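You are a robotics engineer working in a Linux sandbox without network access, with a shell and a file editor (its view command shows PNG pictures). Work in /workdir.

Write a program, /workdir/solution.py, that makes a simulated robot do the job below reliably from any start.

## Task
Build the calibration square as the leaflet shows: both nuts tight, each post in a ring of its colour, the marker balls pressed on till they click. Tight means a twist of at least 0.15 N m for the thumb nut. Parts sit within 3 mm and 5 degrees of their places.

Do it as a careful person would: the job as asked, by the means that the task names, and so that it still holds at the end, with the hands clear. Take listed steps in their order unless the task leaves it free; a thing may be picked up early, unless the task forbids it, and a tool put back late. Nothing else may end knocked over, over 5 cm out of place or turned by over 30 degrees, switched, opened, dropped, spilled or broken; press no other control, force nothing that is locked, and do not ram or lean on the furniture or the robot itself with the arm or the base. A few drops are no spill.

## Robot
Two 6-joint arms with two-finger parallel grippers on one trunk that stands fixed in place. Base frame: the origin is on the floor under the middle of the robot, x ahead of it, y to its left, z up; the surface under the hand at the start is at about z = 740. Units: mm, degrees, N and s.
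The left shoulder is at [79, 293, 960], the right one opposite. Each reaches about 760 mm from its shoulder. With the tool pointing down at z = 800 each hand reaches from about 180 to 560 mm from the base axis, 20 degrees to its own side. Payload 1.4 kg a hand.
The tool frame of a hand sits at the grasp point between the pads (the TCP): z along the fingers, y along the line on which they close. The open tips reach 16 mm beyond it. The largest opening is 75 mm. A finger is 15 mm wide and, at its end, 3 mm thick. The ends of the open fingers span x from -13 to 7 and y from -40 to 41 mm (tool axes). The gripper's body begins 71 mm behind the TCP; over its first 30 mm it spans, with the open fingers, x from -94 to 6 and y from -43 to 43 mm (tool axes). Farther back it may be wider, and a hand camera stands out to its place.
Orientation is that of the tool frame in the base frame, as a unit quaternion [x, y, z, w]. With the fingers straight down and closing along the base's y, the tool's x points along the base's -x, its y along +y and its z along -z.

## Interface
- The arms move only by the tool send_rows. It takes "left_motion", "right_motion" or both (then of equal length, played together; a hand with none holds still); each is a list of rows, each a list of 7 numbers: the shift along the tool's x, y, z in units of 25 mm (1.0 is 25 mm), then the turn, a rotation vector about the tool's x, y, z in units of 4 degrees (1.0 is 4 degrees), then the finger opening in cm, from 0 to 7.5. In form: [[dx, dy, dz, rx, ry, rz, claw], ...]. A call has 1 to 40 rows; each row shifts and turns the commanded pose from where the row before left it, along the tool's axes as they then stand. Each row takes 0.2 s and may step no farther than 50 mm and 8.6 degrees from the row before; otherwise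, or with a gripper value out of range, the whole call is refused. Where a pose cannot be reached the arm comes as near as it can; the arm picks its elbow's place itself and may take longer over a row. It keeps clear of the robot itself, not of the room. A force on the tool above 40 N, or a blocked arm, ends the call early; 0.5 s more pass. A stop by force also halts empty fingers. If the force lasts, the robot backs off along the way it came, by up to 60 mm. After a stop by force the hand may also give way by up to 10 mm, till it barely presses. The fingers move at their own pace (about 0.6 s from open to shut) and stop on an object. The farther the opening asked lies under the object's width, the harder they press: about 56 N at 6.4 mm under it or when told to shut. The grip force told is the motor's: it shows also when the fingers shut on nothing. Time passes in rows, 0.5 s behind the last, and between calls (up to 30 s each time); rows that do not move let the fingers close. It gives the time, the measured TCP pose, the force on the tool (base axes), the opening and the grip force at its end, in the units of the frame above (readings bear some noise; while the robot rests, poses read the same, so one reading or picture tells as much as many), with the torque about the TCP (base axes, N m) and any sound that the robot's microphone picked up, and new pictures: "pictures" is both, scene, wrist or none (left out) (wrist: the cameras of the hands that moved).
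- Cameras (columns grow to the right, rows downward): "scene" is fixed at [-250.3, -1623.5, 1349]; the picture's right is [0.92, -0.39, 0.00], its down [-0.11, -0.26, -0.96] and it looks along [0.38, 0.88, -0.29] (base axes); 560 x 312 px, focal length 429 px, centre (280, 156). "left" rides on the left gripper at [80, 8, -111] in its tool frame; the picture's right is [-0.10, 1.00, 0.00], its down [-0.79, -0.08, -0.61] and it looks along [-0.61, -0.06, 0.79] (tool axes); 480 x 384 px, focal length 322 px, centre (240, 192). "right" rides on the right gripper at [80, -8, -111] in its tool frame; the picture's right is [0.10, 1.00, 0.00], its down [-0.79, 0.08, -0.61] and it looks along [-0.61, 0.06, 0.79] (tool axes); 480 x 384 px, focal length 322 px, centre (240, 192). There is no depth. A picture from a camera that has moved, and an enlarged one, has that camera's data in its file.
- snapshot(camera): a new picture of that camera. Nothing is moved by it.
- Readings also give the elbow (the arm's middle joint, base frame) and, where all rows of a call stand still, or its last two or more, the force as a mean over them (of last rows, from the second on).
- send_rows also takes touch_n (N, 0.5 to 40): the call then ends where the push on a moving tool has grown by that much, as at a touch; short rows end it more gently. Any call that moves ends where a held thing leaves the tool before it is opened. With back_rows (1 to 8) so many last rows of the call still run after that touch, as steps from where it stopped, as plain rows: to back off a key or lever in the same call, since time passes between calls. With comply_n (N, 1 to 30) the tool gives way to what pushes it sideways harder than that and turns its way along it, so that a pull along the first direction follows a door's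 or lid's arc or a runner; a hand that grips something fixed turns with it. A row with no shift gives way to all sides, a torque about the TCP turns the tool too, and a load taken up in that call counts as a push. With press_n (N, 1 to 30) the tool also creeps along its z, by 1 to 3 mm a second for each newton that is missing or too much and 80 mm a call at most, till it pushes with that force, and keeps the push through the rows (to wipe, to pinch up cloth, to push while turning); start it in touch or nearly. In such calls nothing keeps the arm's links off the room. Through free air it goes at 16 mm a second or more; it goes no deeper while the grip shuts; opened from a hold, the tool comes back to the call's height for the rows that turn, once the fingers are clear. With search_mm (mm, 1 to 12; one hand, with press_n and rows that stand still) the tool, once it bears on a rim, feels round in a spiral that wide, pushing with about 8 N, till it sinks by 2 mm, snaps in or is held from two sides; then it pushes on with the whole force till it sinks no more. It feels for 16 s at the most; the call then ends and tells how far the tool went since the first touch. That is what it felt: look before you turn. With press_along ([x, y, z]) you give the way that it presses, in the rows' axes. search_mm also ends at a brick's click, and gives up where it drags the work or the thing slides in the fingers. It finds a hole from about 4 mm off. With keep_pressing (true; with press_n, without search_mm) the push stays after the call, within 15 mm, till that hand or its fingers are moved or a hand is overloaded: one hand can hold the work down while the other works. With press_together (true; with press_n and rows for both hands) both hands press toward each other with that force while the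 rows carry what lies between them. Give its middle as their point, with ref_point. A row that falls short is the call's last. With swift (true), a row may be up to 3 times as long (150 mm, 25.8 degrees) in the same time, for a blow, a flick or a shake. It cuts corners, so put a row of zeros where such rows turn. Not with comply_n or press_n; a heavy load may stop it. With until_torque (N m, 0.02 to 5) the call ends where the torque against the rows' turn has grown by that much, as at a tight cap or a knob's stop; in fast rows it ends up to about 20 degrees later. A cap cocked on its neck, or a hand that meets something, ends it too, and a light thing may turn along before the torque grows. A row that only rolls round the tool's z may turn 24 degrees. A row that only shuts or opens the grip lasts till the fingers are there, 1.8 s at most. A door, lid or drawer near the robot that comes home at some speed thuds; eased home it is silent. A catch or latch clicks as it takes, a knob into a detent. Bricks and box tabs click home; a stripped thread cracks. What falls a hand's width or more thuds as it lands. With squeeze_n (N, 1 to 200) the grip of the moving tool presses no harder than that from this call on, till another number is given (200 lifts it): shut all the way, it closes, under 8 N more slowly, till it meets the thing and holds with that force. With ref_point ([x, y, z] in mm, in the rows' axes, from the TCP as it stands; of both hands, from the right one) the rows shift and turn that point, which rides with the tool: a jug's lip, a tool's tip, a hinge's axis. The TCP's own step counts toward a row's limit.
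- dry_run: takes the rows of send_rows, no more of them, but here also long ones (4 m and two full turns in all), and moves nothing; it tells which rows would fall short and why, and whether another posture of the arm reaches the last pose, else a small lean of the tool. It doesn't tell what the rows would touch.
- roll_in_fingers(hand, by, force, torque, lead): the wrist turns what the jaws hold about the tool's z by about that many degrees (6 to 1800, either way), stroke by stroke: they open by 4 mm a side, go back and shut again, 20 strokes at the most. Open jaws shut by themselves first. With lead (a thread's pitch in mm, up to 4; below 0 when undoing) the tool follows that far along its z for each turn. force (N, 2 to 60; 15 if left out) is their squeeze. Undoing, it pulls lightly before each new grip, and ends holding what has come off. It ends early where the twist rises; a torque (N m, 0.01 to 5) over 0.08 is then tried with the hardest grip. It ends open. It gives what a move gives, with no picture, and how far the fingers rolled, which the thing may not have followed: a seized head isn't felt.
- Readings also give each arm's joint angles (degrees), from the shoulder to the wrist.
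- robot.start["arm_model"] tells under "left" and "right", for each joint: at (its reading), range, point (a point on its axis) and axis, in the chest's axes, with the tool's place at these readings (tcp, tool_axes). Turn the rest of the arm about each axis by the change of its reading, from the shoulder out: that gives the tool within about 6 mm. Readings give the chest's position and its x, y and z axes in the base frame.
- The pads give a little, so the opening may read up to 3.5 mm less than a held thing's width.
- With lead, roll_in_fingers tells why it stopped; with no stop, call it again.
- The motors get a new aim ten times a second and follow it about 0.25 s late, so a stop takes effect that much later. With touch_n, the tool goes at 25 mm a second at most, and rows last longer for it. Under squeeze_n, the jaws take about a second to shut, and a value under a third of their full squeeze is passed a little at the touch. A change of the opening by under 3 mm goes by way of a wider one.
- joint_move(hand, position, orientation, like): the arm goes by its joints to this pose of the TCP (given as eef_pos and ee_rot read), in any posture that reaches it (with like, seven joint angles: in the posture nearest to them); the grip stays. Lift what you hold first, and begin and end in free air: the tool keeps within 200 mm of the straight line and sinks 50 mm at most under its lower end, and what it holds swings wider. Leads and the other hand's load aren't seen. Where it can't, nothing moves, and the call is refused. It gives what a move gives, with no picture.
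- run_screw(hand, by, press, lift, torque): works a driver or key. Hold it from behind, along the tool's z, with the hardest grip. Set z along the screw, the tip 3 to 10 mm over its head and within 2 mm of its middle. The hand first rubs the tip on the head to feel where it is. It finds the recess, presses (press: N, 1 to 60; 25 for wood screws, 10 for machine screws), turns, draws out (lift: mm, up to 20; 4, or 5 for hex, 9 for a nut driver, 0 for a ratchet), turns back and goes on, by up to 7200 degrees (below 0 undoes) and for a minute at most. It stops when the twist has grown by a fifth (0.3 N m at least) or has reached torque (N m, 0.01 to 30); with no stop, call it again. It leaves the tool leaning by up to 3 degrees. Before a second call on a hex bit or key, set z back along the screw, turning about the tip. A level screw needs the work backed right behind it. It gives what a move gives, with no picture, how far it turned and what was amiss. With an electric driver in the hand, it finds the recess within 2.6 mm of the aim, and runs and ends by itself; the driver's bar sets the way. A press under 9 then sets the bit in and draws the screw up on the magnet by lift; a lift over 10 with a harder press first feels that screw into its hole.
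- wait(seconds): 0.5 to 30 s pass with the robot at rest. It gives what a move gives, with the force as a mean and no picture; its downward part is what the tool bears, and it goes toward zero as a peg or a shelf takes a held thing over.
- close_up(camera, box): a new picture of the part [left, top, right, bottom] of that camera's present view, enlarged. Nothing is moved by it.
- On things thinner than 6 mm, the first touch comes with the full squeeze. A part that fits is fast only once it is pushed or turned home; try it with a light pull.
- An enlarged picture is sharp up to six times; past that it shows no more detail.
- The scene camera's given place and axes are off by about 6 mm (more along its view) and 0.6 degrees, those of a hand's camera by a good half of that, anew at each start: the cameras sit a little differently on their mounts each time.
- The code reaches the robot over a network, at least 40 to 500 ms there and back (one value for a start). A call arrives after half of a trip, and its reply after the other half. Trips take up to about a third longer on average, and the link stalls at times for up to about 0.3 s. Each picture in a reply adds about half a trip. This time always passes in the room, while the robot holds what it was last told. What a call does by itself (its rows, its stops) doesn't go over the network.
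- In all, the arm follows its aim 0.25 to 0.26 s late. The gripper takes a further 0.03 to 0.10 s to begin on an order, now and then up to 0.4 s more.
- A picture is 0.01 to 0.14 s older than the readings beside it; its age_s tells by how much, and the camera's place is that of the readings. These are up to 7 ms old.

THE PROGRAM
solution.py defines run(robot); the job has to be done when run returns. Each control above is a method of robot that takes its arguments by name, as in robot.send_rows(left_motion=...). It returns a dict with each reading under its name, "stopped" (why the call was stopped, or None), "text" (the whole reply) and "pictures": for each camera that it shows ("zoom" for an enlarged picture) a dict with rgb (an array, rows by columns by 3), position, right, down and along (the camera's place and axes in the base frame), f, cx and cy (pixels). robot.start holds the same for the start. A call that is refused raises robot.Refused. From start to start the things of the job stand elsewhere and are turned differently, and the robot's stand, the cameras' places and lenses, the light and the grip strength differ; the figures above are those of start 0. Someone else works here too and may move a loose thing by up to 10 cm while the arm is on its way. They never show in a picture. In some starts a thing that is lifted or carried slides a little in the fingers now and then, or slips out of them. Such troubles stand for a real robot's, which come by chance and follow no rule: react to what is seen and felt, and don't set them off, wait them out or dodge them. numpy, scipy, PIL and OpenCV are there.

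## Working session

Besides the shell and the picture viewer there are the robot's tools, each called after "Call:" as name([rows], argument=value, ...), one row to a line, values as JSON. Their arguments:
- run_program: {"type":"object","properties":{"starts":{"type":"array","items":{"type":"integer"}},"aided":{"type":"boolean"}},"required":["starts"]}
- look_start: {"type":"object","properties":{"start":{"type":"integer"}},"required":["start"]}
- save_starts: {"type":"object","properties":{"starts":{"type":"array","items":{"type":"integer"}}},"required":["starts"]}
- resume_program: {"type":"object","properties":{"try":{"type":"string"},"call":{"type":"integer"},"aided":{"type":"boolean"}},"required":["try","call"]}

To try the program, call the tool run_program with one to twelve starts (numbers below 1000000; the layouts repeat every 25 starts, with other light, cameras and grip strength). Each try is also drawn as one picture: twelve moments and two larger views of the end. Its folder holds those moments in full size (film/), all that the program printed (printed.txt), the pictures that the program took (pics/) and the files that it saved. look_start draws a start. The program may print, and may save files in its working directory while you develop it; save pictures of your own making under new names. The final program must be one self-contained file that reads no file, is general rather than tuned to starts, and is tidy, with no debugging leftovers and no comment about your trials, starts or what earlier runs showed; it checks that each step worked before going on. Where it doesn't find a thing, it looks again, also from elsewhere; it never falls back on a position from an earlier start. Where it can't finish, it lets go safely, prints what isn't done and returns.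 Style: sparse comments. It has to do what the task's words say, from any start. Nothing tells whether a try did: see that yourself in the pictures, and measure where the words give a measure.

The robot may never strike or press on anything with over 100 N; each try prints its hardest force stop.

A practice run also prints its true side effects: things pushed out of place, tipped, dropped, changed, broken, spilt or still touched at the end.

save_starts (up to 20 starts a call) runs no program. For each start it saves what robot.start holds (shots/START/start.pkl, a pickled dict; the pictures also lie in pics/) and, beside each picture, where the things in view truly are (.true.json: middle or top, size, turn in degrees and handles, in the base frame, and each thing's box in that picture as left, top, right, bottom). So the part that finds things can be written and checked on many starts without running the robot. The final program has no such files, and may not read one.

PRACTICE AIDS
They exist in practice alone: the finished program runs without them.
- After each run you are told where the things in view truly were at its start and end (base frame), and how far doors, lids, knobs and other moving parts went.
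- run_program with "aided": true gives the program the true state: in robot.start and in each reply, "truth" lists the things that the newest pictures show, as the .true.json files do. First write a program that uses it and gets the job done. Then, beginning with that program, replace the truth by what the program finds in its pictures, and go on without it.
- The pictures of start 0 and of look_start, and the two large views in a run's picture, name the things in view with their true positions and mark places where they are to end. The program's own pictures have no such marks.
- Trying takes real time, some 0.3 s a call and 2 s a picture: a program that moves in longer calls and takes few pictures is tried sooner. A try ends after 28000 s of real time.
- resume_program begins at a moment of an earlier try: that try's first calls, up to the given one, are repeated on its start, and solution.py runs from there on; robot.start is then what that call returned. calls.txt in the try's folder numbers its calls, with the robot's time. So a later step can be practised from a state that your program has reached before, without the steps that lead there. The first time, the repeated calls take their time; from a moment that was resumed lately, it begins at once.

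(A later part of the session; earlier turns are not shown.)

View /workdir/pics/m0.png

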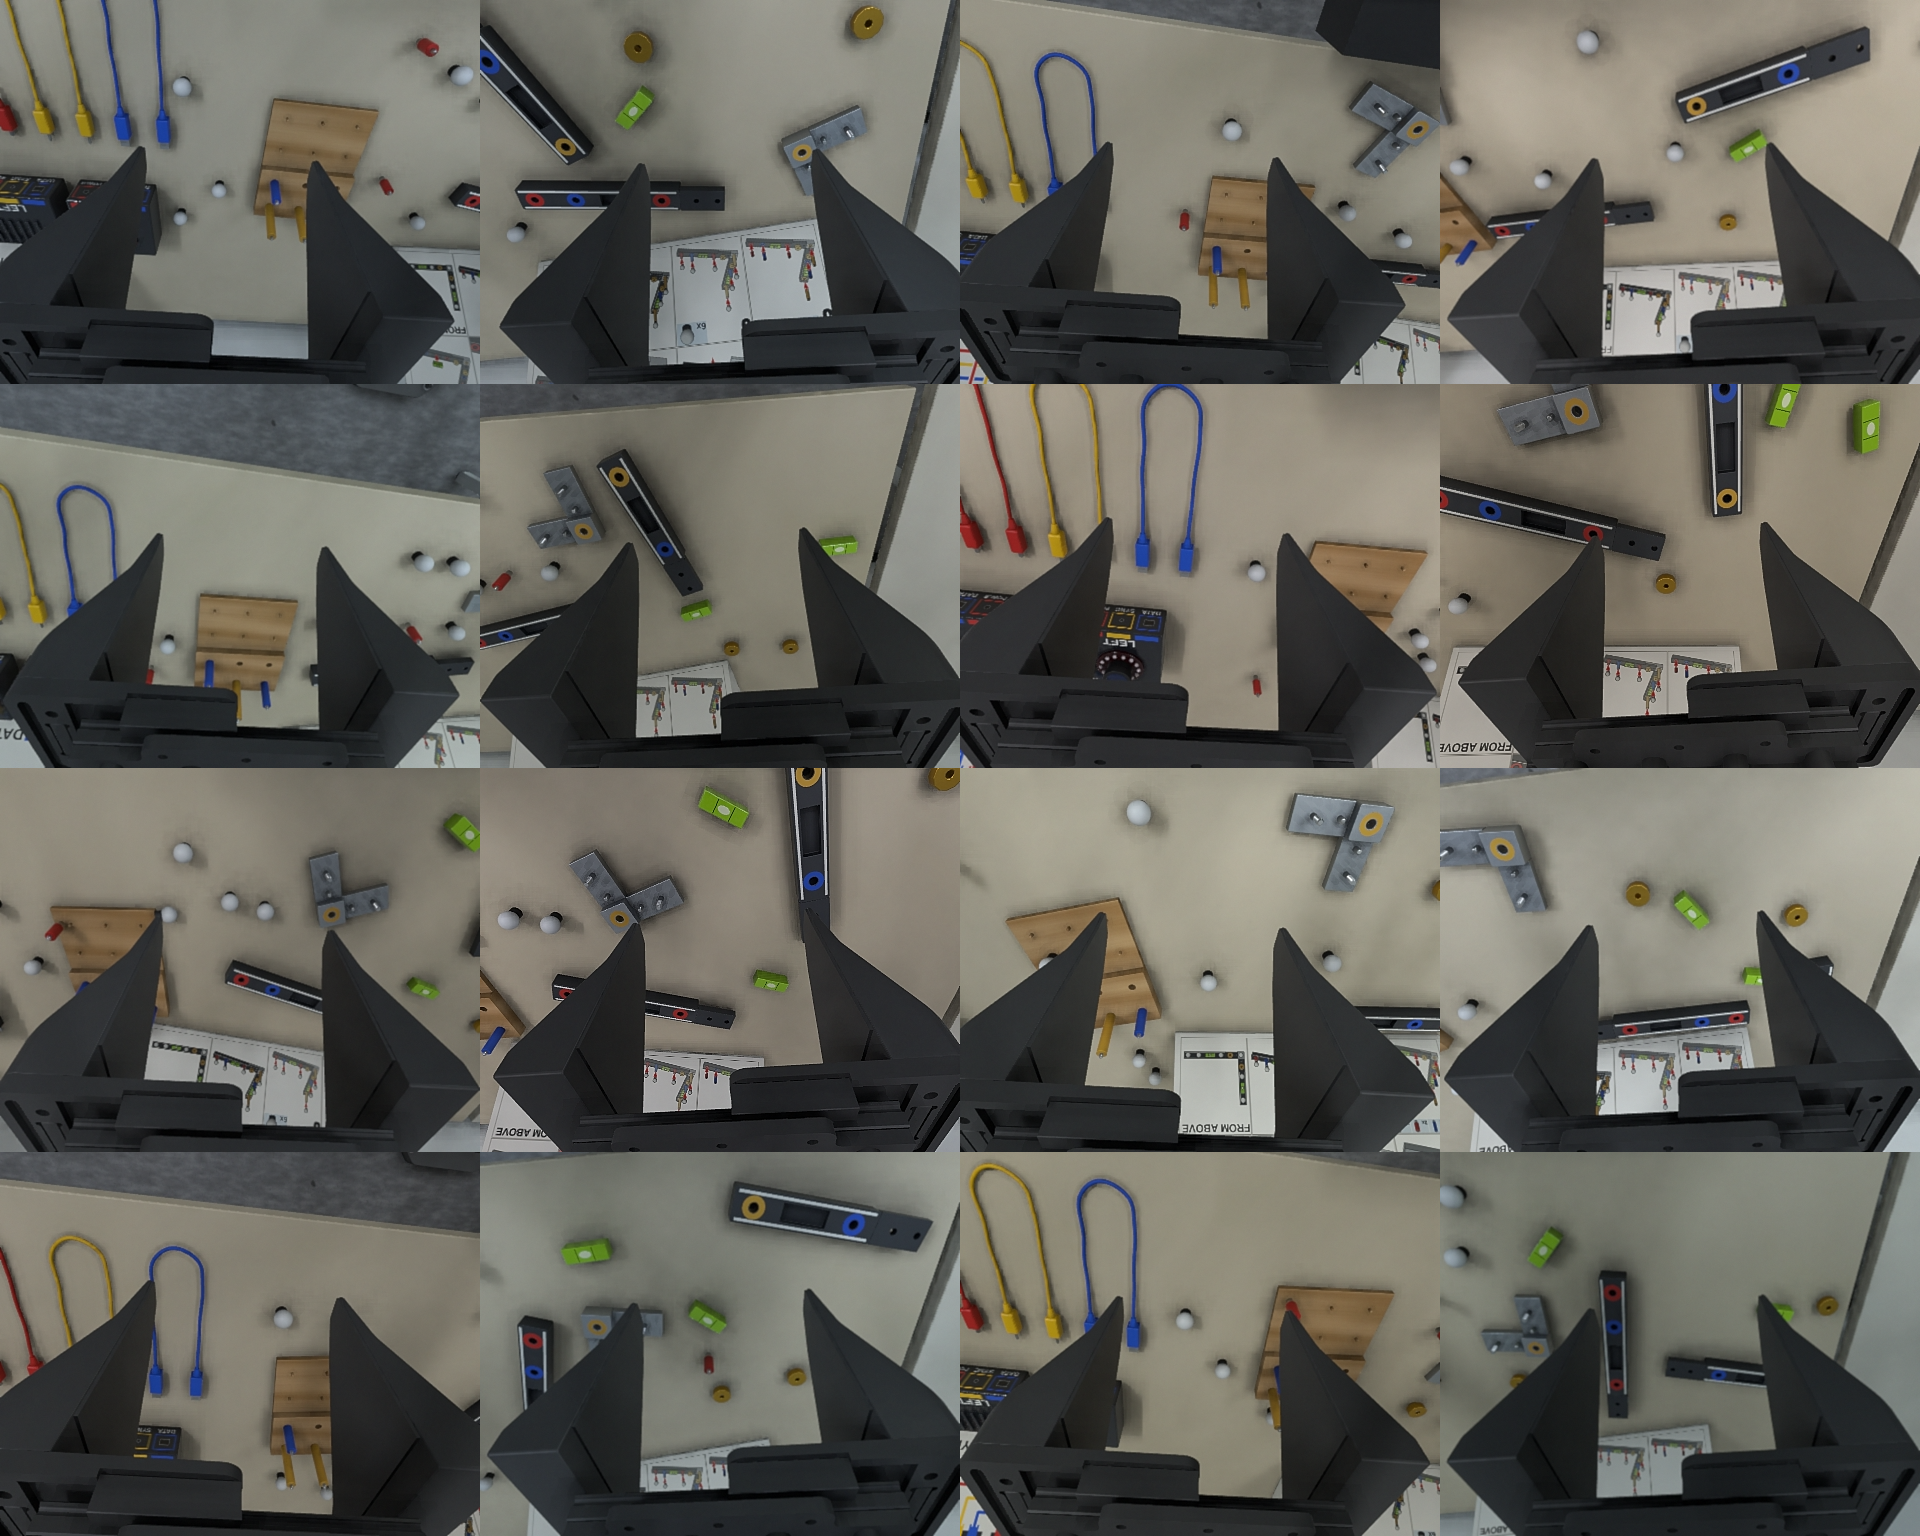

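```bash
mkdir -p /workdir/dev; cd /workdir; cat > dev/lib0.py <<'E'
import numpy as np, cv2, pickle, time
from scipy.spatial.transform import Rotation as Rot
np.set_printoptions(precision=2, suppress=True, linewidth=160)
DOWN = np.array([[-1.,0,0],[0,1,0],[0,0,-1]])
def rz(d): return Rot.from_euler('z',d,degrees=True).as_matrix()
def ry(d): return Rot.from_euler('y',d,degrees=True).as_matrix()
def rx(d): return Rot.from_euler('x',d,degrees=True).as_matrix()
def pose(r,h): return np.array(r[h+'_eef_pos'],float), Rot.from_quat(r[h+'_ee_rot']).as_matrix()
def rows_between(p0,R0,p1,R1,claw,step=40,turn=7):
    rv=Rot.from_matrix(R0.T@R1).as_rotvec()
    n=int(max(1,np.ceil(np.linalg.norm(p1-p0)/step),np.ceil(np.degrees(np.linalg.norm(rv))/turn)))
    rows=[];R=R0
    for i in range(n):
        d=R.T@(p1-p0)/n
        rows.append([*(d/25),*(np.degrees(rv)/n/4),claw])
        R=R@Rot.from_rotvec(rv/n).as_matrix()
    return [[float(x) for x in r] for r in rows]
E
cat dev/lib0.py > solution.py; cat >> solution.py <<'E'
def run(robot):
    r=robot.start
    print([a for a in dir(robot) if not a.startswith('_')])
    h='left'
    cp,cR=pose(r,h)
    for p,R in [((400,100,960),ry(-35)@DOWN),((450,100,930),ry(-65)@DOWN),((450,100,900),ry(-100)@DOWN)]:
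        p=np.array(p,float)
        rows=rows_between(cp,cR,p,R,7.5)
        print(robot.dry_run(left_motion=rows))
        r=robot.send_rows(left_motion=rows,pictures='wrist')
        cp,cR=p,R
        print(r['text'])
        print({k:v for k,v in r.items() if k not in('text','pictures')})
        print('err',pose(r,h)[0]-p,np.degrees(Rot.from_matrix(pose(r,h)[1]@R.T).as_rotvec()))
        r=robot.snapshot(camera='left')
        print(r['text'],r.keys())
        r=robot.close_up(camera='left',box=[120,0,360,192])
        print(r['text'],{k:(v.shape if k=='rgb' else v) for k,v in r['pictures']['zoom'].items()})
E
```

```text
(no output)
```

Call:
run_program(starts=[0], aided=true)

```text
start 0: the program ran to its end; ended at 6 s after 12 calls; force stops 0; side effects: none; picture: runs/003_start0/film.png
truly, at the start (base frame, mm): corner piece middle [492.0, 277.0, 756.0], turned 17.0 degrees; long arm middle [500.0, 22.0, 750.0], turned -102.0 degrees; short arm middle [341.0, -32.0, 750.0], turned 16.0 degrees; spirit level middle [265.0, 81.0, 749.0], turned 169.0 degrees; spirit level middle [393.0, 75.0, 749.0], turned 126.0 degrees; tall gold post middle [517.0, -332.0, 786.0], turned -92.0 degrees; short red post middle [277.0, -243.0, 759.0], turned -102.0 degrees; medium blue post middle [471.0, -376.0, 775.0], turned -92.0 degrees; short red post middle [462.0, -218.0, 759.0], turned 11.0 degrees; tall gold post middle [516.0, -377.0, 786.0], turned -92.0 degrees; thumb nut middle [356.0, 304.0, 747.0], turned -133.0 degrees; thumb nut middle [337.0, 100.0, 747.0], turned -24.0 degrees; marker ball middle [342.0, -501.0, 754.0], turned 94.0 degrees; marker ball middle [531.0, -142.0, 754.0], turned 34.0 degrees; marker ball middle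 [304.0, -189.0, 754.0], turned -112.0 degrees; marker ball middle [493.0, -454.0, 754.0], turned 28.0 degrees
truly, at the end (base frame, mm): corner piece middle [492.0, 277.0, 756.0], turned 17.0 degrees; long arm middle [500.0, 22.0, 750.0], turned -102.0 degrees; short arm middle [341.0, -32.0, 750.0], turned 16.0 degrees; spirit level middle [265.0, 81.0, 749.0], turned 169.0 degrees; spirit level middle [393.0, 75.0, 749.0], turned 126.0 degrees; tall gold post middle [517.0, -332.0, 786.0], turned -92.0 degrees; short red post middle [277.0, -243.0, 759.0], turned -102.0 degrees; medium blue post middle [471.0, -376.0, 775.0], turned -92.0 degrees; short red post middle [462.0, -218.0, 759.0], turned 11.0 degrees; tall gold post middle [516.0, -377.0, 786.0], turned -92.0 degrees; marker ball middle [342.0, -501.0, 754.0], turned 94.0 degrees; marker ball middle [531.0, -142.0, 754.0], turned 34.0 degrees; marker ball middle [304.0, -189.0, 754.0], turned -112.0 degrees; marker ball middle [493.0, -454.0, 754.0], turned 28.0 degrees; marker ball middle [553.0, -512.0, 754.0], turned -103.0 degrees; leaflet middle [694.0, 56.0, 873.0], turned -89.0 degrees
entre': [500.0, 22.0, 750.0], 'size': [253.0, 32.0, 20.0], 'yaw': -102.0, 'tilt': 0, 'foot_top_z': [740.0, 760.0]}, {'name': 'short arm', 'centre': [341.0, -32.0, 750.0], 'size': [198.0, 32.0, 20.0], 'yaw': 16.0, 'tilt': 0, 'foot_top_z': [740.0, 760.0]}, {'name': 'spirit level', 'centre': [265.0, 81.0, 749.0], 'size': [44.0, 16.0, 18.0], 'yaw': 169.0, 'tilt': 0, 'foot_top_z': [740.0, 758.0]}, {'name': 'spirit level', 'centre': [393.0, 75.0, 749.0], 'size': [44.0, 16.0, 18.0], 'yaw': 126.0, 'tilt': 0, 'foot_top_z': [740.0, 758.0]}, {'name': 'tall gold post', 'centre': [517.0, -332.0, 786.0], 'size': [13.0, 13.0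, 79.0], 'yaw': -92.0, 'tilt': 0, 'foot_top_z': [747.0, 826.0]}, {'name': 'short red post', 'centre': [277.0, -243.0, 759.0], 'size': [13.0, 13.0, 39.0], 'yaw': -102.0, 'tilt': 0, 'foot_top_z': [740.0, 779.0]}, {'name': 'medium blue post', 'centre': [471.0, -376.0, 775.0], 'size': [13.0, 13.0, 57.0], 'yaw': -92.0, 'tilt': 0, 'foot_top_z': [747.0, 804.0]}, {'name': 'short red post', 'centre': [462.0, -218.0, 759.0], 'size': [13.0, 13.0, 39.0], 'yaw': 11.0, 'tilt': 0, 'foot_top_z': [740.0, 779.0]}, {'name': 'tall gold post', 'centre': [516.0, -377.0, 786.0], 'size': [13.0, 13.0, 79.0], 'yaw': -92.0, 'tilt': 0, 'foot_top_z': [747.0, 826.0]}, {'name': 'marker ball', 'centre': [342.0, -501.0, 754.0], 'size': [21.0, 21.0, 28.0], 'yaw': 94.0, 'tilt': 0, 'foot_top_z': [740.0, 768.0]}, {'name': 'marker ball', 'centre': [531.0, -142.0, 754.0], 'size': [21.0, 21.0, 28.0], 'yaw': 34.0, 'tilt': 0, 'foot_top_z': [740.0, 768.0]}, {'name': 'marker ball', 'centre': [304.0, -189.0, 754.0], 'size': [21.0, 21.0, 28.0], 'yaw': -112.0, 'tilt': 0, 'foot_top_z': [740.0, 768.0]}, {'name': 'marker ball', 'centre': [493.0, -454.0, 754.0], 'size': [21.0, 21.0, 28.0], 'yaw': 28.0, 'tilt': 0, 'foot_top_z': [740.0, 768.0]}, {'name': 'marker ball', 'centre': [553.0, -512.0, 754.0], 'size': [21.0, 21.0, 28.0], 'yaw': -103.0, 'tilt': 0, 'foot_top_z': [740.0, 768.0]}, {'name': 'leaflet', 'centre': [694.0, 56.0, 873.0], 'size': [420.0, 193.0, 265.0], 'yaw': -89.0, 'tilt': 0, 'foot_top_z': [740.0, 1005.0]}]}
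err [ 1.8 -0.3 11.5] [-0.56  9.03 -0.13]
taken dict_keys(['stopped', 'text', 'taken', 'truth', 'pictures'])
2.00 times; it has an f, cx and cy of its own {'position': array([342.1, 107.1, 828.7]), 'right': array([0.  , 1.  , 0.09]), 'down': array([-0.63, -0.07,  0.78]), 'along': array([ 0.78, -0.06,  0.62]), 'f': 644.4, 'cx': 240.0, 'cy': 384.0, 'age_s': 0.027, 'rgb': (384, 480, 3)}
```

```bash
cd /workdir; ls -R runs/003_start0; cat runs/003_start0/calls.txt; cut -c1-900 runs/003_start0/printed.txt
```

```text
runs/003_start0:
calls.txt
film
film.png
pics
printed.txt
solution.py

runs/003_start0/film:
00_0s.png
01_0s.png
02_0s.png
03_6s.png
04_6s.png
05_6s.png
06_6s.png
07_6s.png
08_6s.png
09_6s.png
10_6s.png
11_6s.png

runs/003_start0/pics:
000_left.json
000_left.png
000_right.json
000_right.png
000_scene.json
000_scene.png
002_left.json
002_left.png
003_left.json
003_left.png
004_zoom.json
004_zoom.png
006_left.json
006_left.png
007_left.json
007_left.png
008_zoom.json
008_zoom.png
010_left.json
010_left.png
012_left.json
012_left.png
013_zoom.json
013_zoom.png
1 0.1 s dry_run
2 1.6 s send_rows
3 1.8 s snapshot
4 1.9 s close_up
5 2.0 s dry_run
6 3.6 s send_rows
7 3.7 s snapshot
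8 3.8 s close_up
9 4.0 s dry_run
10 5.6 s send_rows
11 5.7 s snapshot
12 5.8 s close_up
['Refused', 'start']
{'stopped': None, 'text': 'every row is in reach', 'every row is in reach': '', 'truth': [{'name': 'corner piece', 'centre': [492.0, 277.0, 756.0], 'size': [88.0, 88.0, 32.0], 'yaw': 17.0, 'tilt': 0, 'foot_top_z': [740.0, 772.0]}, {'name': 'long arm', 'centre': [500.0, 22.0, 750.0], 'size': [253.0, 32.0, 20.0], 'yaw': -102.0, 'tilt': 0, 'foot_top_z': [740.0, 760.0]}, {'name': 'short arm', 'centre': [341.0, -32.0, 750.0], 'size': [198.0, 32.0, 20.0], 'yaw': 16.0, 'tilt': 0, 'foot_top_z': [740.0, 760.0]}, {'name': 'spirit level', 'centre': [265.0, 81.0, 749.0], 'size': [44.0, 16.0, 18.0], 'yaw': 169.0, 'tilt': 0, 'foot_top_z': [740.0, 758.0]}, {'name': 'spirit level', 'centre': [393.0, 75.0, 749.0], 'size': [44.0, 16.0, 18.0], 'yaw': 126.0, 'tilt': 0, 'foot_top_z': [740.0, 758.0]}, {'name': 'tall gold post', 'centre': [517.0, -332.0, 786.0], 'size': [13.0, 13.0, 79.0], 'yaw': -92.0, 'tilt'
time_s: 1.6
left_eef_pos: [399.2, 101.8, 957.8]
left_ee_rot: [0.001, 0.956, 0.002, 0.295]
left_ft_force: [3.8, -2.3, 1.3]
left_moment: [0.02, 0.06, -0.05]
left_width: 75.1
left_grasp_force: 0.0
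left_joint angles: [35.2, 8.6, 0.0, 103.4, 38.9, 109.2, 30.2]
left_elbow: [108.4, 265.6, 1223.8]
right_eef_pos: [279.8, -437.6, 1013.4]
right_ee_rot: [0.002, 1.0, -0.006, 0.0]
right_ft_force: [0.4, 0.1, 0.5]
right_moment: [0.0, -0.03, 0.02]
right_width: 75.3
right_grasp_force: 0.0
right_joint angles: [-27.3, 5.6, 0.0, 91.1, 83.0, 90.7, -27.0]
right_elbow: [99.4, -318.0, 1223.4]
left joints allow a turn about the tool's z of: [150.0, -90.0]
chest position: [0.0, -0.0, 959.9]
chest axes: [[1.0, 0.0, 0.0], [0.0, 1.0, 0.0], [0.0, 0.0, 1.0]]
{'stopped': None, 'time_s': 1.6, 'left_eef_pos': [399.2, 101.8, 957.8], 'left_ee_rot': [0.001, 0.956, 0.002, 0.295], 'left_ft_force': [3.8, -2.3, 1.3], 'left_moment': [0.02, 0.06, -0.05], 'left_width': 75.1, 'left_grasp_force': 0.0, 'left_joint angles': [35.2, 8.6, 0.0, 103.4, 38.9, 109.2, 30.2], 'left_elbow': [108.4, 265.6, 1223.8], 'right_eef_pos': [279.8, -437.6, 1013.4], 'right_ee_rot': [0.002, 1.0, -0.006, 0.0], 'right_ft_force': [0.4, 0.1, 0.5], 'right_moment': [0.0, -0.03, 0.02], 'right_width': 75.3, 'right_grasp_force': 0.0, 'right_joint angles': [-27.3, 5.6, 0.0, 91.1, 83.0, 90.7, -27.0], 'right_elbow': [99.4, -318.0, 1223.4], "left joints allow a turn about the tool's z of": [150.0, -90.0], 'chest position': [0.0, -0.0, 959.9], 'chest axes': [[1.0, 0.0, 0.0], [0.0, 1.0, 0.0], [0.0, 0.0, 1.0]], 'truth': [{'name': 'corner piece', 'centre': [492.0, 277.0, 756.0], 'size': [88.0, 88
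err [-0.8  1.8 -2.2] [ 0.25  0.7  -0.04]
taken dict_keys(['stopped', 'text', 'taken', 'truth', 'pictures'])
2.00 times; it has an f, cx and cy of its own {'position': array([ 270.2,  109.5, 1003.4]), 'right': array([0.08, 1.  , 0.06]), 'down': array([ 0.3 , -0.08,  0.95]), 'along': array([ 0.95, -0.06, -0.31]), 'f': 644.4, 'cx': 240.0, 'cy': 384.0, 'age_s': 0.026, 'rgb': (384, 480, 3)}
{'stopped': None, 'text': 'every row is in reach', 'every row is in reach': '', 'truth': [{'name': 'corner piece', 'centre': [492.0, 277.0, 756.0], 'size': [88.0, 88.0, 32.0], 'yaw': 17.0, 'tilt': 0, 'foot_top_z': [740.0, 772.0]}, {'name': 'long arm', 'centre': [500.0, 22.0, 750.0], 'size': [253.0, 32.0, 20.0], 'yaw': -102.0, 'tilt': 0, 'foot_top_z': [740.0, 760.0]}, {'name': 'short arm', 'centre': [341.0, -32.0, 750.0], 'size': [198.0, 32.0, 20.0], 'yaw': 16.0, 'tilt': 0, 'foot_top_z': [740.0, 760.0]}, {'name': 'spirit level', 'centre': [265.0, 81.0, 749.0], 'size': [44.0, 16.0, 18.0], 'yaw': 169.0, 'tilt': 0, 'foot_top_z': [740.0, 758.0]}, {'name': 'spirit level', 'centre': [393.0, 75.0, 749.0], 'size': [44.0, 16.0, 18.0], 'yaw': 126.0, 'tilt': 0, 'foot_top_z': [740.0, 758.0]}, {'name': 'tall gold post', 'centre': [517.0, -332.0, 786.0], 'size': [13.0, 13.0, 79.0], 'yaw': -92.0, 'tilt'
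time_s: 3.6
left_eef_pos: [450.7, 99.1, 936.2]
left_ee_rot: [-0.004, 0.843, -0.007, 0.538]
left_ft_force: [0.3, -0.3, 1.6]
left_moment: [0.06, 0.1, -0.03]
left_width: 75.1
left_grasp_force: 0.1
left_joint angles: [37.7, 6.9, 0.0, 130.2, -16.8, 123.4, 18.8]
left_elbow: [98.7, 265.6, 1221.9]
right_eef_pos: [279.9, -437.6, 1013.4]
right_ee_rot: [0.002, 1.0, -0.006, 0.0]
right_ft_force: [0.0, 0.4, 0.4]
right_moment: [-0.03, -0.02, 0.03]
right_width: 75.3
right_grasp_force: 0.1
right_joint angles: [-27.2, 5.6, 0.0, 91.1, 83.0, 90.7, -27.0]
right_elbow: [99.4, -318.0, 1223.4]
left joints allow a turn about the tool's z of: [140.0, -100.0]
chest position: [0.0, -0.0, 959.9]
chest axes: [[1.0, 0.0, 0.0], [0.0, 1.0, 0.0], [0.0, 0.0, 1.0]]
{'stopped': None, 'time_s': 3.6, 'left_eef_pos': [450.7, 99.1, 936.2], 'left_ee_rot': [-0.004, 0.843, -0.007, 0.538], 'left_ft_force': [0.3, -0.3, 1.6], 'left_moment': [0.06, 0.1, -0.03], 'left_width': 75.1, 'left_grasp_force': 0.1, 'left_joint angles': [37.7, 6.9, 0.0, 130.2, -16.8, 123.4, 18.8], 'left_elbow': [98.7, 265.6, 1221.9], 'right_eef_pos': [279.9, -437.6, 1013.4], 'right_ee_rot': [0.002, 1.0, -0.006, 0.0], 'right_ft_force': [0.0, 0.4, 0.4], 'right_moment': [-0.03, -0.02, 0.03], 'right_width': 75.3, 'right_grasp_force': 0.1, 'right_joint angles': [-27.2, 5.6, 0.0, 91.1, 83.0, 90.7, -27.0], 'right_elbow': [99.4, -318.0, 1223.4], "left joints allow a turn about the tool's z of": [140.0, -100.0], 'chest position': [0.0, -0.0, 959.9], 'chest axes': [[1.0, 0.0, 0.0], [0.0, 1.0, 0.0], [0.0, 0.0, 1.0]], 'truth': [{'name': 'corner piece', 'centre': [492.0, 277.0, 756.0], 'size': [88.0,
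err [ 0.7 -0.9  6.2] [-0.92 -0.09 -0.04]
taken dict_keys(['stopped', 'text', 'taken', 'truth', 'pictures'])
2.00 times; it has an f, cx and cy of its own {'position': array([316. , 106.6, 909.5]), 'right': array([0.04, 1.  , 0.07]), 'down': array([-0.22, -0.06,  0.97]), 'along': array([ 0.97, -0.05,  0.22]), 'f': 644.4, 'cx': 240.0, 'cy': 384.0, 'age_s': 0.04, 'rgb': (384, 480, 3)}
{'stopped': None, 'text': 'left hand would fall short: row 5 (row 5: joint 4 at its end (1 is at the shoulder); short by 7.0 mm and 7.0 degrees; no clear posture reaches the last pose from here; it does with the tool turned by [2.0, 11.0, -10.0] degrees about the base axes)', 'left hand would fall short': 'row 5 (row 5: joint 4 at its end (1 is at the shoulder); short by 7.0 mm and 7.0 degrees; no clear posture reaches the last pose from here; it does with the tool turned by [2.0, 11.0, -10.0] degrees about the base axes)', 'truth': [{'name': 'corner piece', 'centre': [492.0, 277.0, 756.0], 'size': [88.0, 88.0, 32.0], 'yaw': 17.0, 'tilt': 0, 'foot_top_z': [740.0, 772.0]}, {'name': 'long arm', 'centre': [500.0, 22.0, 750.0], 'size': [253.0, 32.0, 20.0], 'yaw': -102.0, 'tilt': 0, 'foot_top_z': [740.0, 760.0]}, {'name': 'short arm', 'centre': [341.0, -32.0, 750.0], 'size': [198.0, 32.0, 20.
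time_s: 5.6
left_eef_pos: [451.8, 99.7, 911.5]
left_ee_rot: [-0.003, 0.701, -0.004, 0.713]
left_ft_force: [1.0, 0.6, 1.5]
left_moment: [-0.02, 0.01, -0.05]
left_width: 75.1
left_grasp_force: 0.0
left_joint angles: [41.6, 29.0, 0.0, 146.5, -86.8, 131.5, -0.4]
left_elbow: [171.1, 201.7, 1191.3]
left hand out of reach, approached as far as the arm can: row 5 (row 5: joint 4 at its end (1 is at the shoulder); short by 6.0 mm and 7.0 degrees)
right_eef_pos: [279.8, -437.6, 1013.4]
right_ee_rot: [0.002, 1.0, -0.006, 0.0]
right_ft_force: [0.4, 0.8, 0.4]
right_moment: [0.01, -0.05, 0.02]
right_width: 75.3
right_grasp_force: 0.1
right_joint angles: [-27.2, 5.6, 0.0, 91.1, 83.0, 90.7, -27.0]
right_elbow: [99.4, -318.0, 1223.4]
left joints allow a turn about the tool's z of: [60.0, -10.0]
chest position: [0.0, -0.0, 959.9]
chest axes: [[1.0, 0.0, 0.0], [0.0, 1.0, 0.0], [0.0, 0.0, 1.0]]
{'stopped': None, 'time_s': 5.6, 'left_eef_pos': [451.8, 99.7, 911.5], 'left_ee_rot': [-0.003, 0.701, -0.004, 0.713], 'left_ft_force': [1.0, 0.6, 1.5], 'left_moment': [-0.02, 0.01, -0.05], 'left_width': 75.1, 'left_grasp_force': 0.0, 'left_joint angles': [41.6, 29.0, 0.0, 146.5, -86.8, 131.5, -0.4], 'left_elbow': [171.1, 201.7, 1191.3], 'left hand out of reach, approached as far as the arm can': 'row 5 (row 5: joint 4 at its end (1 is at the shoulder); short by 6.0 mm and 7.0 degrees)', 'right_eef_pos': [279.8, -437.6, 1013.4], 'right_ee_rot': [0.002, 1.0, -0.006, 0.0], 'right_ft_force': [0.4, 0.8, 0.4], 'right_moment': [0.01, -0.05, 0.02], 'right_width': 75.3, 'right_grasp_force': 0.1, 'right_joint angles': [-27.2, 5.6, 0.0, 91.1, 83.0, 90.7, -27.0], 'right_elbow': [99.4, -318.0, 1223.4], "left joints allow a turn about the tool's z of": [60.0, -10.0], 'chest position': [0.0, -0.0, 959.
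err [ 1.8 -0.3 11.5] [-0.56  9.03 -0.13]
taken dict_keys(['stopped', 'text', 'taken', 'truth', 'pictures'])
2.00 times; it has an f, cx and cy of its own {'position': array([342.1, 107.1, 828.7]), 'right': array([0.  , 1.  , 0.09]), 'down': array([-0.63, -0.07,  0.78]), 'along': array([ 0.78, -0.06,  0.62]), 'f': 644.4, 'cx': 240.0, 'cy': 384.0, 'age_s': 0.027, 'rgb': (384, 480, 3)}
```

View /workdir/runs/003_start0/film.png

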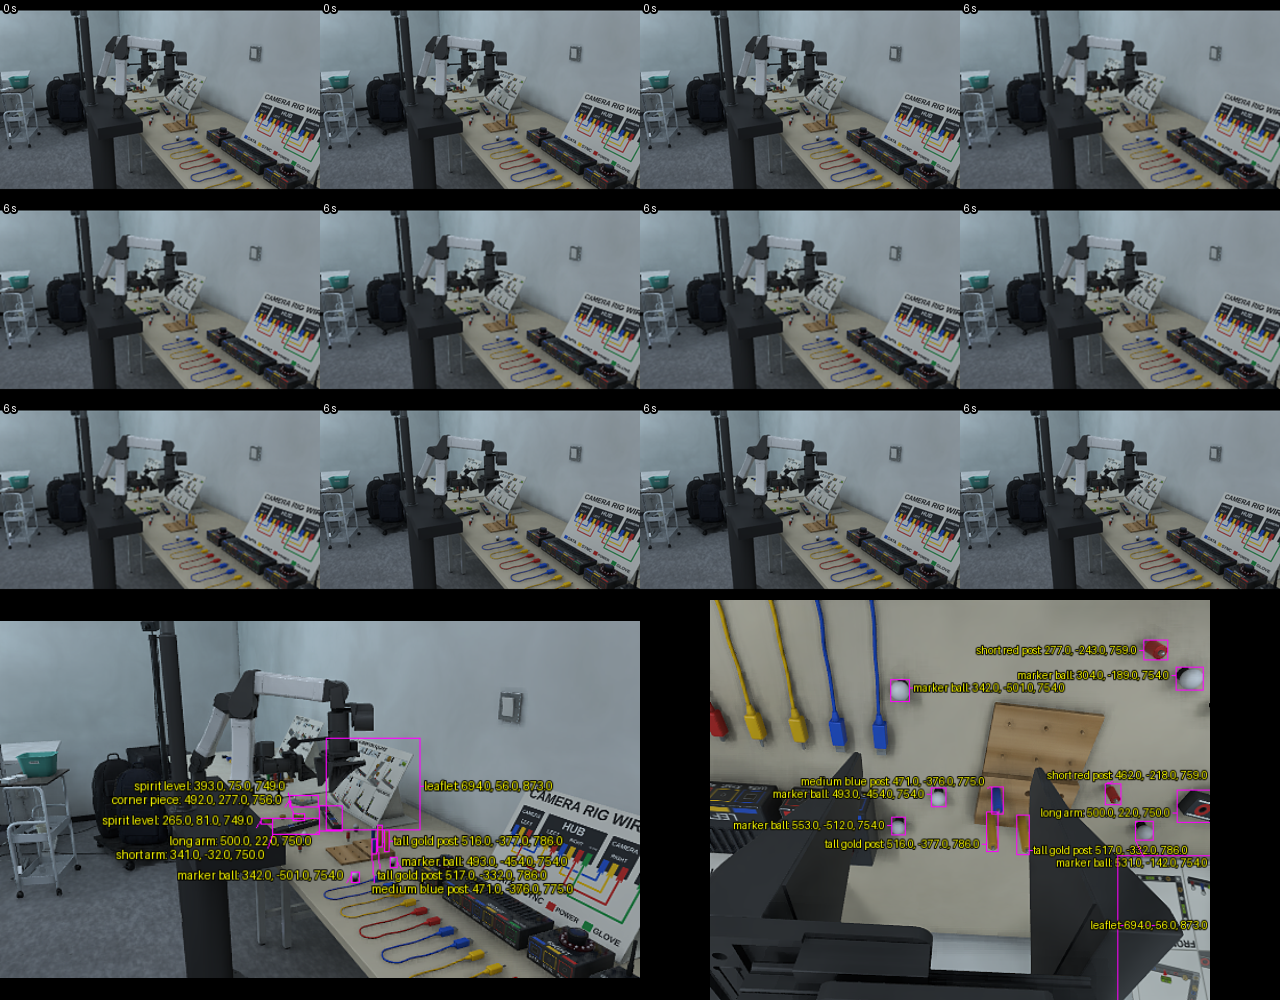

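```bash
cd /workdir; python3 - <<'E'
import cv2,numpy as np
P='/workdir/runs/003_start0/pics/'
r=lambda n: cv2.rotate(cv2.imread(P+n+'.png'),cv2.ROTATE_180)
im=np.vstack([np.hstack([r('003_left'),r('007_left'),r('012_left')]),np.hstack([r('004_zoom'),r('008_zoom'),r('013_zoom')])])
cv2.imwrite('/workdir/pics/m0.png',im)
E
```

```text
(no output)
```

View /workdir/pics/m0.png

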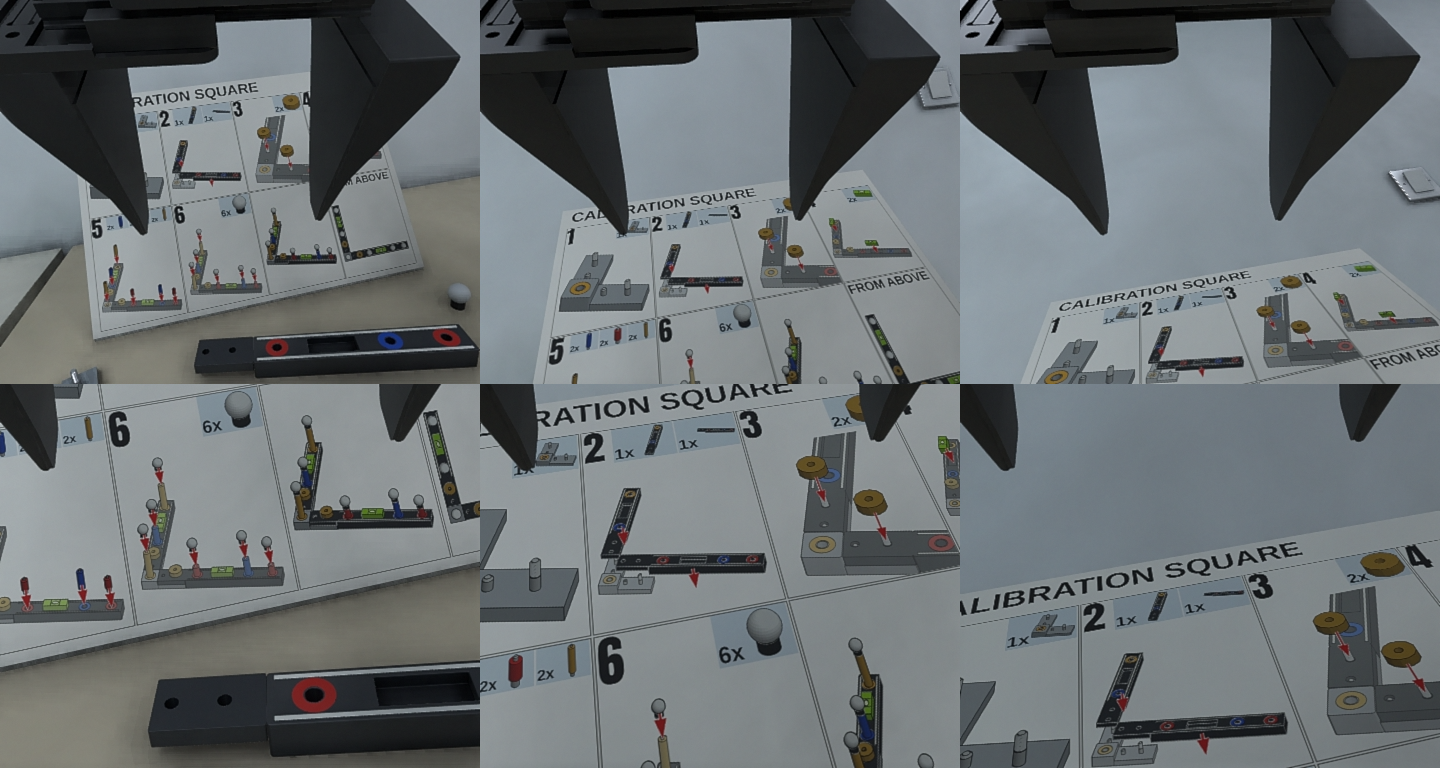

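```bash
cd /workdir; cat dev/lib0.py > solution.py; cat >> solution.py <<'E'
def proj(pic,P):
    d=np.array(P,float)-pic['position']
    z=d@pic['along']
    return np.array([pic['cx']+pic['f']*(d@pic['right'])/z,pic['cy']+pic['f']*(d@pic['down'])/z])
def run(robot):
    r=robot.start
    C={h:pose(r,h) for h in('left','right')}
    def go(h,p,R,pics='none'):
        p=np.array(p,float)
        rows=rows_between(*C[h],p,R,7.5)
        r=robot.send_rows(**{h+'_motion':rows},pictures=pics)
        C[h]=(p,R)
        print('err',pose(r,h)[0]-p,np.degrees(Rot.from_matrix(pose(r,h)[1]@R.T).as_rotvec()),r['stopped'],[k for k in r if 'reach' in k])
        return r
    def zoom(h,pic,P,w):
        c=proj(pic,P)
        c=np.clip(c,[w/2,w*.4],[480-w/2,384-w*.4])
        robot.close_up(camera=h,box=[float(c[0]-w/2),float(c[1]-w*.4),float(c[0]+w/2),float(c[1]+w*.4)])
    r=go('left',(470,70,1040),ry(-45)@DOWN,'wrist')
    for y in (0,90):
        for x in (40,140,240,340):
            robot.close_up(camera='left',box=[x,y,x+120,y+96])
    for P,w in [((492,277,756),130),((356,304,747),80),((393,75,749),80)]:
        r=go('left',(P[0]-40,P[1],830),ry(-20)@DOWN,'wrist')
        zoom('left',r['pictures']['left'],P,w)
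    for P,w in [((462,-218,759),80),((304,-189,754),80),((471,-376,775),160)]:
        r=go('right',(P[0]-40,P[1],870),ry(-20)@DOWN,'wrist')
        zoom('right',r['pictures']['right'],P,w)
E
```

```text
(no output)
```

Call:
run_program(starts=[0])

```text
start 0: the program ran to its end; ended at 15 s after 21 calls; force stops 0; side effects: none; picture: runs/004_start0/film.png
truly, at the start (base frame, mm): corner piece middle [492.0, 277.0, 756.0], turned 17.0 degrees; long arm middle [500.0, 22.0, 750.0], turned -102.0 degrees; short arm middle [341.0, -32.0, 750.0], turned 16.0 degrees; spirit level middle [265.0, 81.0, 749.0], turned 169.0 degrees; spirit level middle [393.0, 75.0, 749.0], turned 126.0 degrees; tall gold post middle [517.0, -332.0, 786.0], turned -92.0 degrees; short red post middle [277.0, -243.0, 759.0], turned -102.0 degrees; medium blue post middle [471.0, -376.0, 775.0], turned -92.0 degrees; short red post middle [462.0, -218.0, 759.0], turned 11.0 degrees; tall gold post middle [516.0, -377.0, 786.0], turned -92.0 degrees; thumb nut middle [356.0, 304.0, 747.0], turned -133.0 degrees; thumb nut middle [337.0, 100.0, 747.0], turned -24.0 degrees; marker ball middle [342.0, -501.0, 754.0], turned 94.0 degrees; marker ball middle [531.0, -142.0, 754.0], turned 34.0 degrees; marker ball middle [304.0, -189.0, 754.0], turned -112.0 degrees; marker ball middle [493.0, -454.0, 754.0], turned 28.0 degrees
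truly, at the end (base frame, mm): corner piece middle [492.0, 277.0, 756.0], turned 17.0 degrees; long arm middle [500.0, 22.0, 750.0], turned -102.0 degrees; short arm middle [341.0, -32.0, 750.0], turned 16.0 degrees; spirit level middle [265.0, 81.0, 749.0], turned 169.0 degrees; spirit level middle [393.0, 75.0, 749.0], turned 126.0 degrees; tall gold post middle [517.0, -332.0, 786.0], turned -92.0 degrees; medium blue post middle [471.0, -376.0, 775.0], turned -92.0 degrees; short red post middle [462.0, -218.0, 759.0], turned 11.0 degrees; medium blue post middle [519.0, -287.0, 775.0], turned -92.0 degrees; tall gold post middle [516.0, -377.0, 786.0], turned -92.0 degrees; thumb nut middle [337.0, 100.0, 747.0], turned -24.0 degrees; marker ball middle [342.0, -501.0, 754.0], turned 94.0 degrees; marker ball middle [531.0, -142.0, 754.0], turned 34.0 degrees; marker ball middle [493.0, -454.0, 754.0], turned 28.0 degrees; marker ball middle [553.0, -512.0, 754.0], turned -103.0 degrees; marker holder middle [447.0, -330.0, 749.0], turned -92.0 degrees
err [-2.7  3.9 -4.3] [-0.04  0.95  0.11] None []
err [-2.1  0.4  6.9] [-0.15 -0.73  0.21] None []
err [ 0.5  2.8 -1.3] [0.19 0.55 0.27] None []
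err [-0.8 -1.1 -0.1] [-0.47  0.08  0.03] None []
err [-3.5  1.   1.3] [-0.06  0.66  0.34] None []
err [ 2.5  3.7 -0.8] [ 0.3  -0.04  0.29] None []
err [-1.4  2.1 -1.9] [-0.41 -0.28 -0.31] None []
```

```bash
cd /workdir; ls runs/004_start0/pics/*.png | xargs -n1 basename | tr '\n' ' '; cat > dev/mont.py <<'E'
import sys,cv2,numpy as np,os
def mont(files,out,cols=4,rot=True,scale=1.0,label=True):
    ims=[]
    for f in files:
        im=cv2.imread(f) if isinstance(f,str) else f
        if rot and im.shape[:2]==(384,480): im=cv2.rotate(im,cv2.ROTATE_180)
        im=cv2.resize(im,(int(480*scale),int(384*scale)),interpolation=cv2.INTER_AREA if scale<1 else cv2.INTER_CUBIC)
        if label and isinstance(f,str): cv2.putText(im,os.path.basename(f)[:-4],(3,14),0,0.45,(0,255,255),1)
        ims.append(im)
    while len(ims)%cols: ims.append(np.zeros_like(ims[0]))
    cv2.imwrite(out,np.vstack([np.hstack(ims[i:i+cols]) for i in range(0,len(ims),cols)]))
if __name__=='__main__':
    mont(sys.argv[3:],'/workdir/pics/m0.png',int(sys.argv[1]),scale=float(sys.argv[2]))
E
python3 - <<'E'
import sys,glob;sys.path.insert(0,'/workdir/dev')
from mont import mont
z=sorted(glob.glob('/workdir/runs/004_start0/pics/*zoom.png'))
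mont(z[:8][::-1],'/workdir/pics/m0.png')
mont(z[8:],'/workdir/pics/m1.png',3,scale=1.3)
E
```

```text
000_left.png 000_right.png 000_scene.png 001_left.png 002_zoom.png 003_zoom.png 004_zoom.png 005_zoom.png 006_zoom.png 007_zoom.png 008_zoom.png 009_zoom.png 010_left.png 012_zoom.png 013_left.png 014_zoom.png 015_left.png 016_zoom.png 017_right.png 019_zoom.png 020_right.png 021_zoom.png 022_right.png 023_zoom.png 
```

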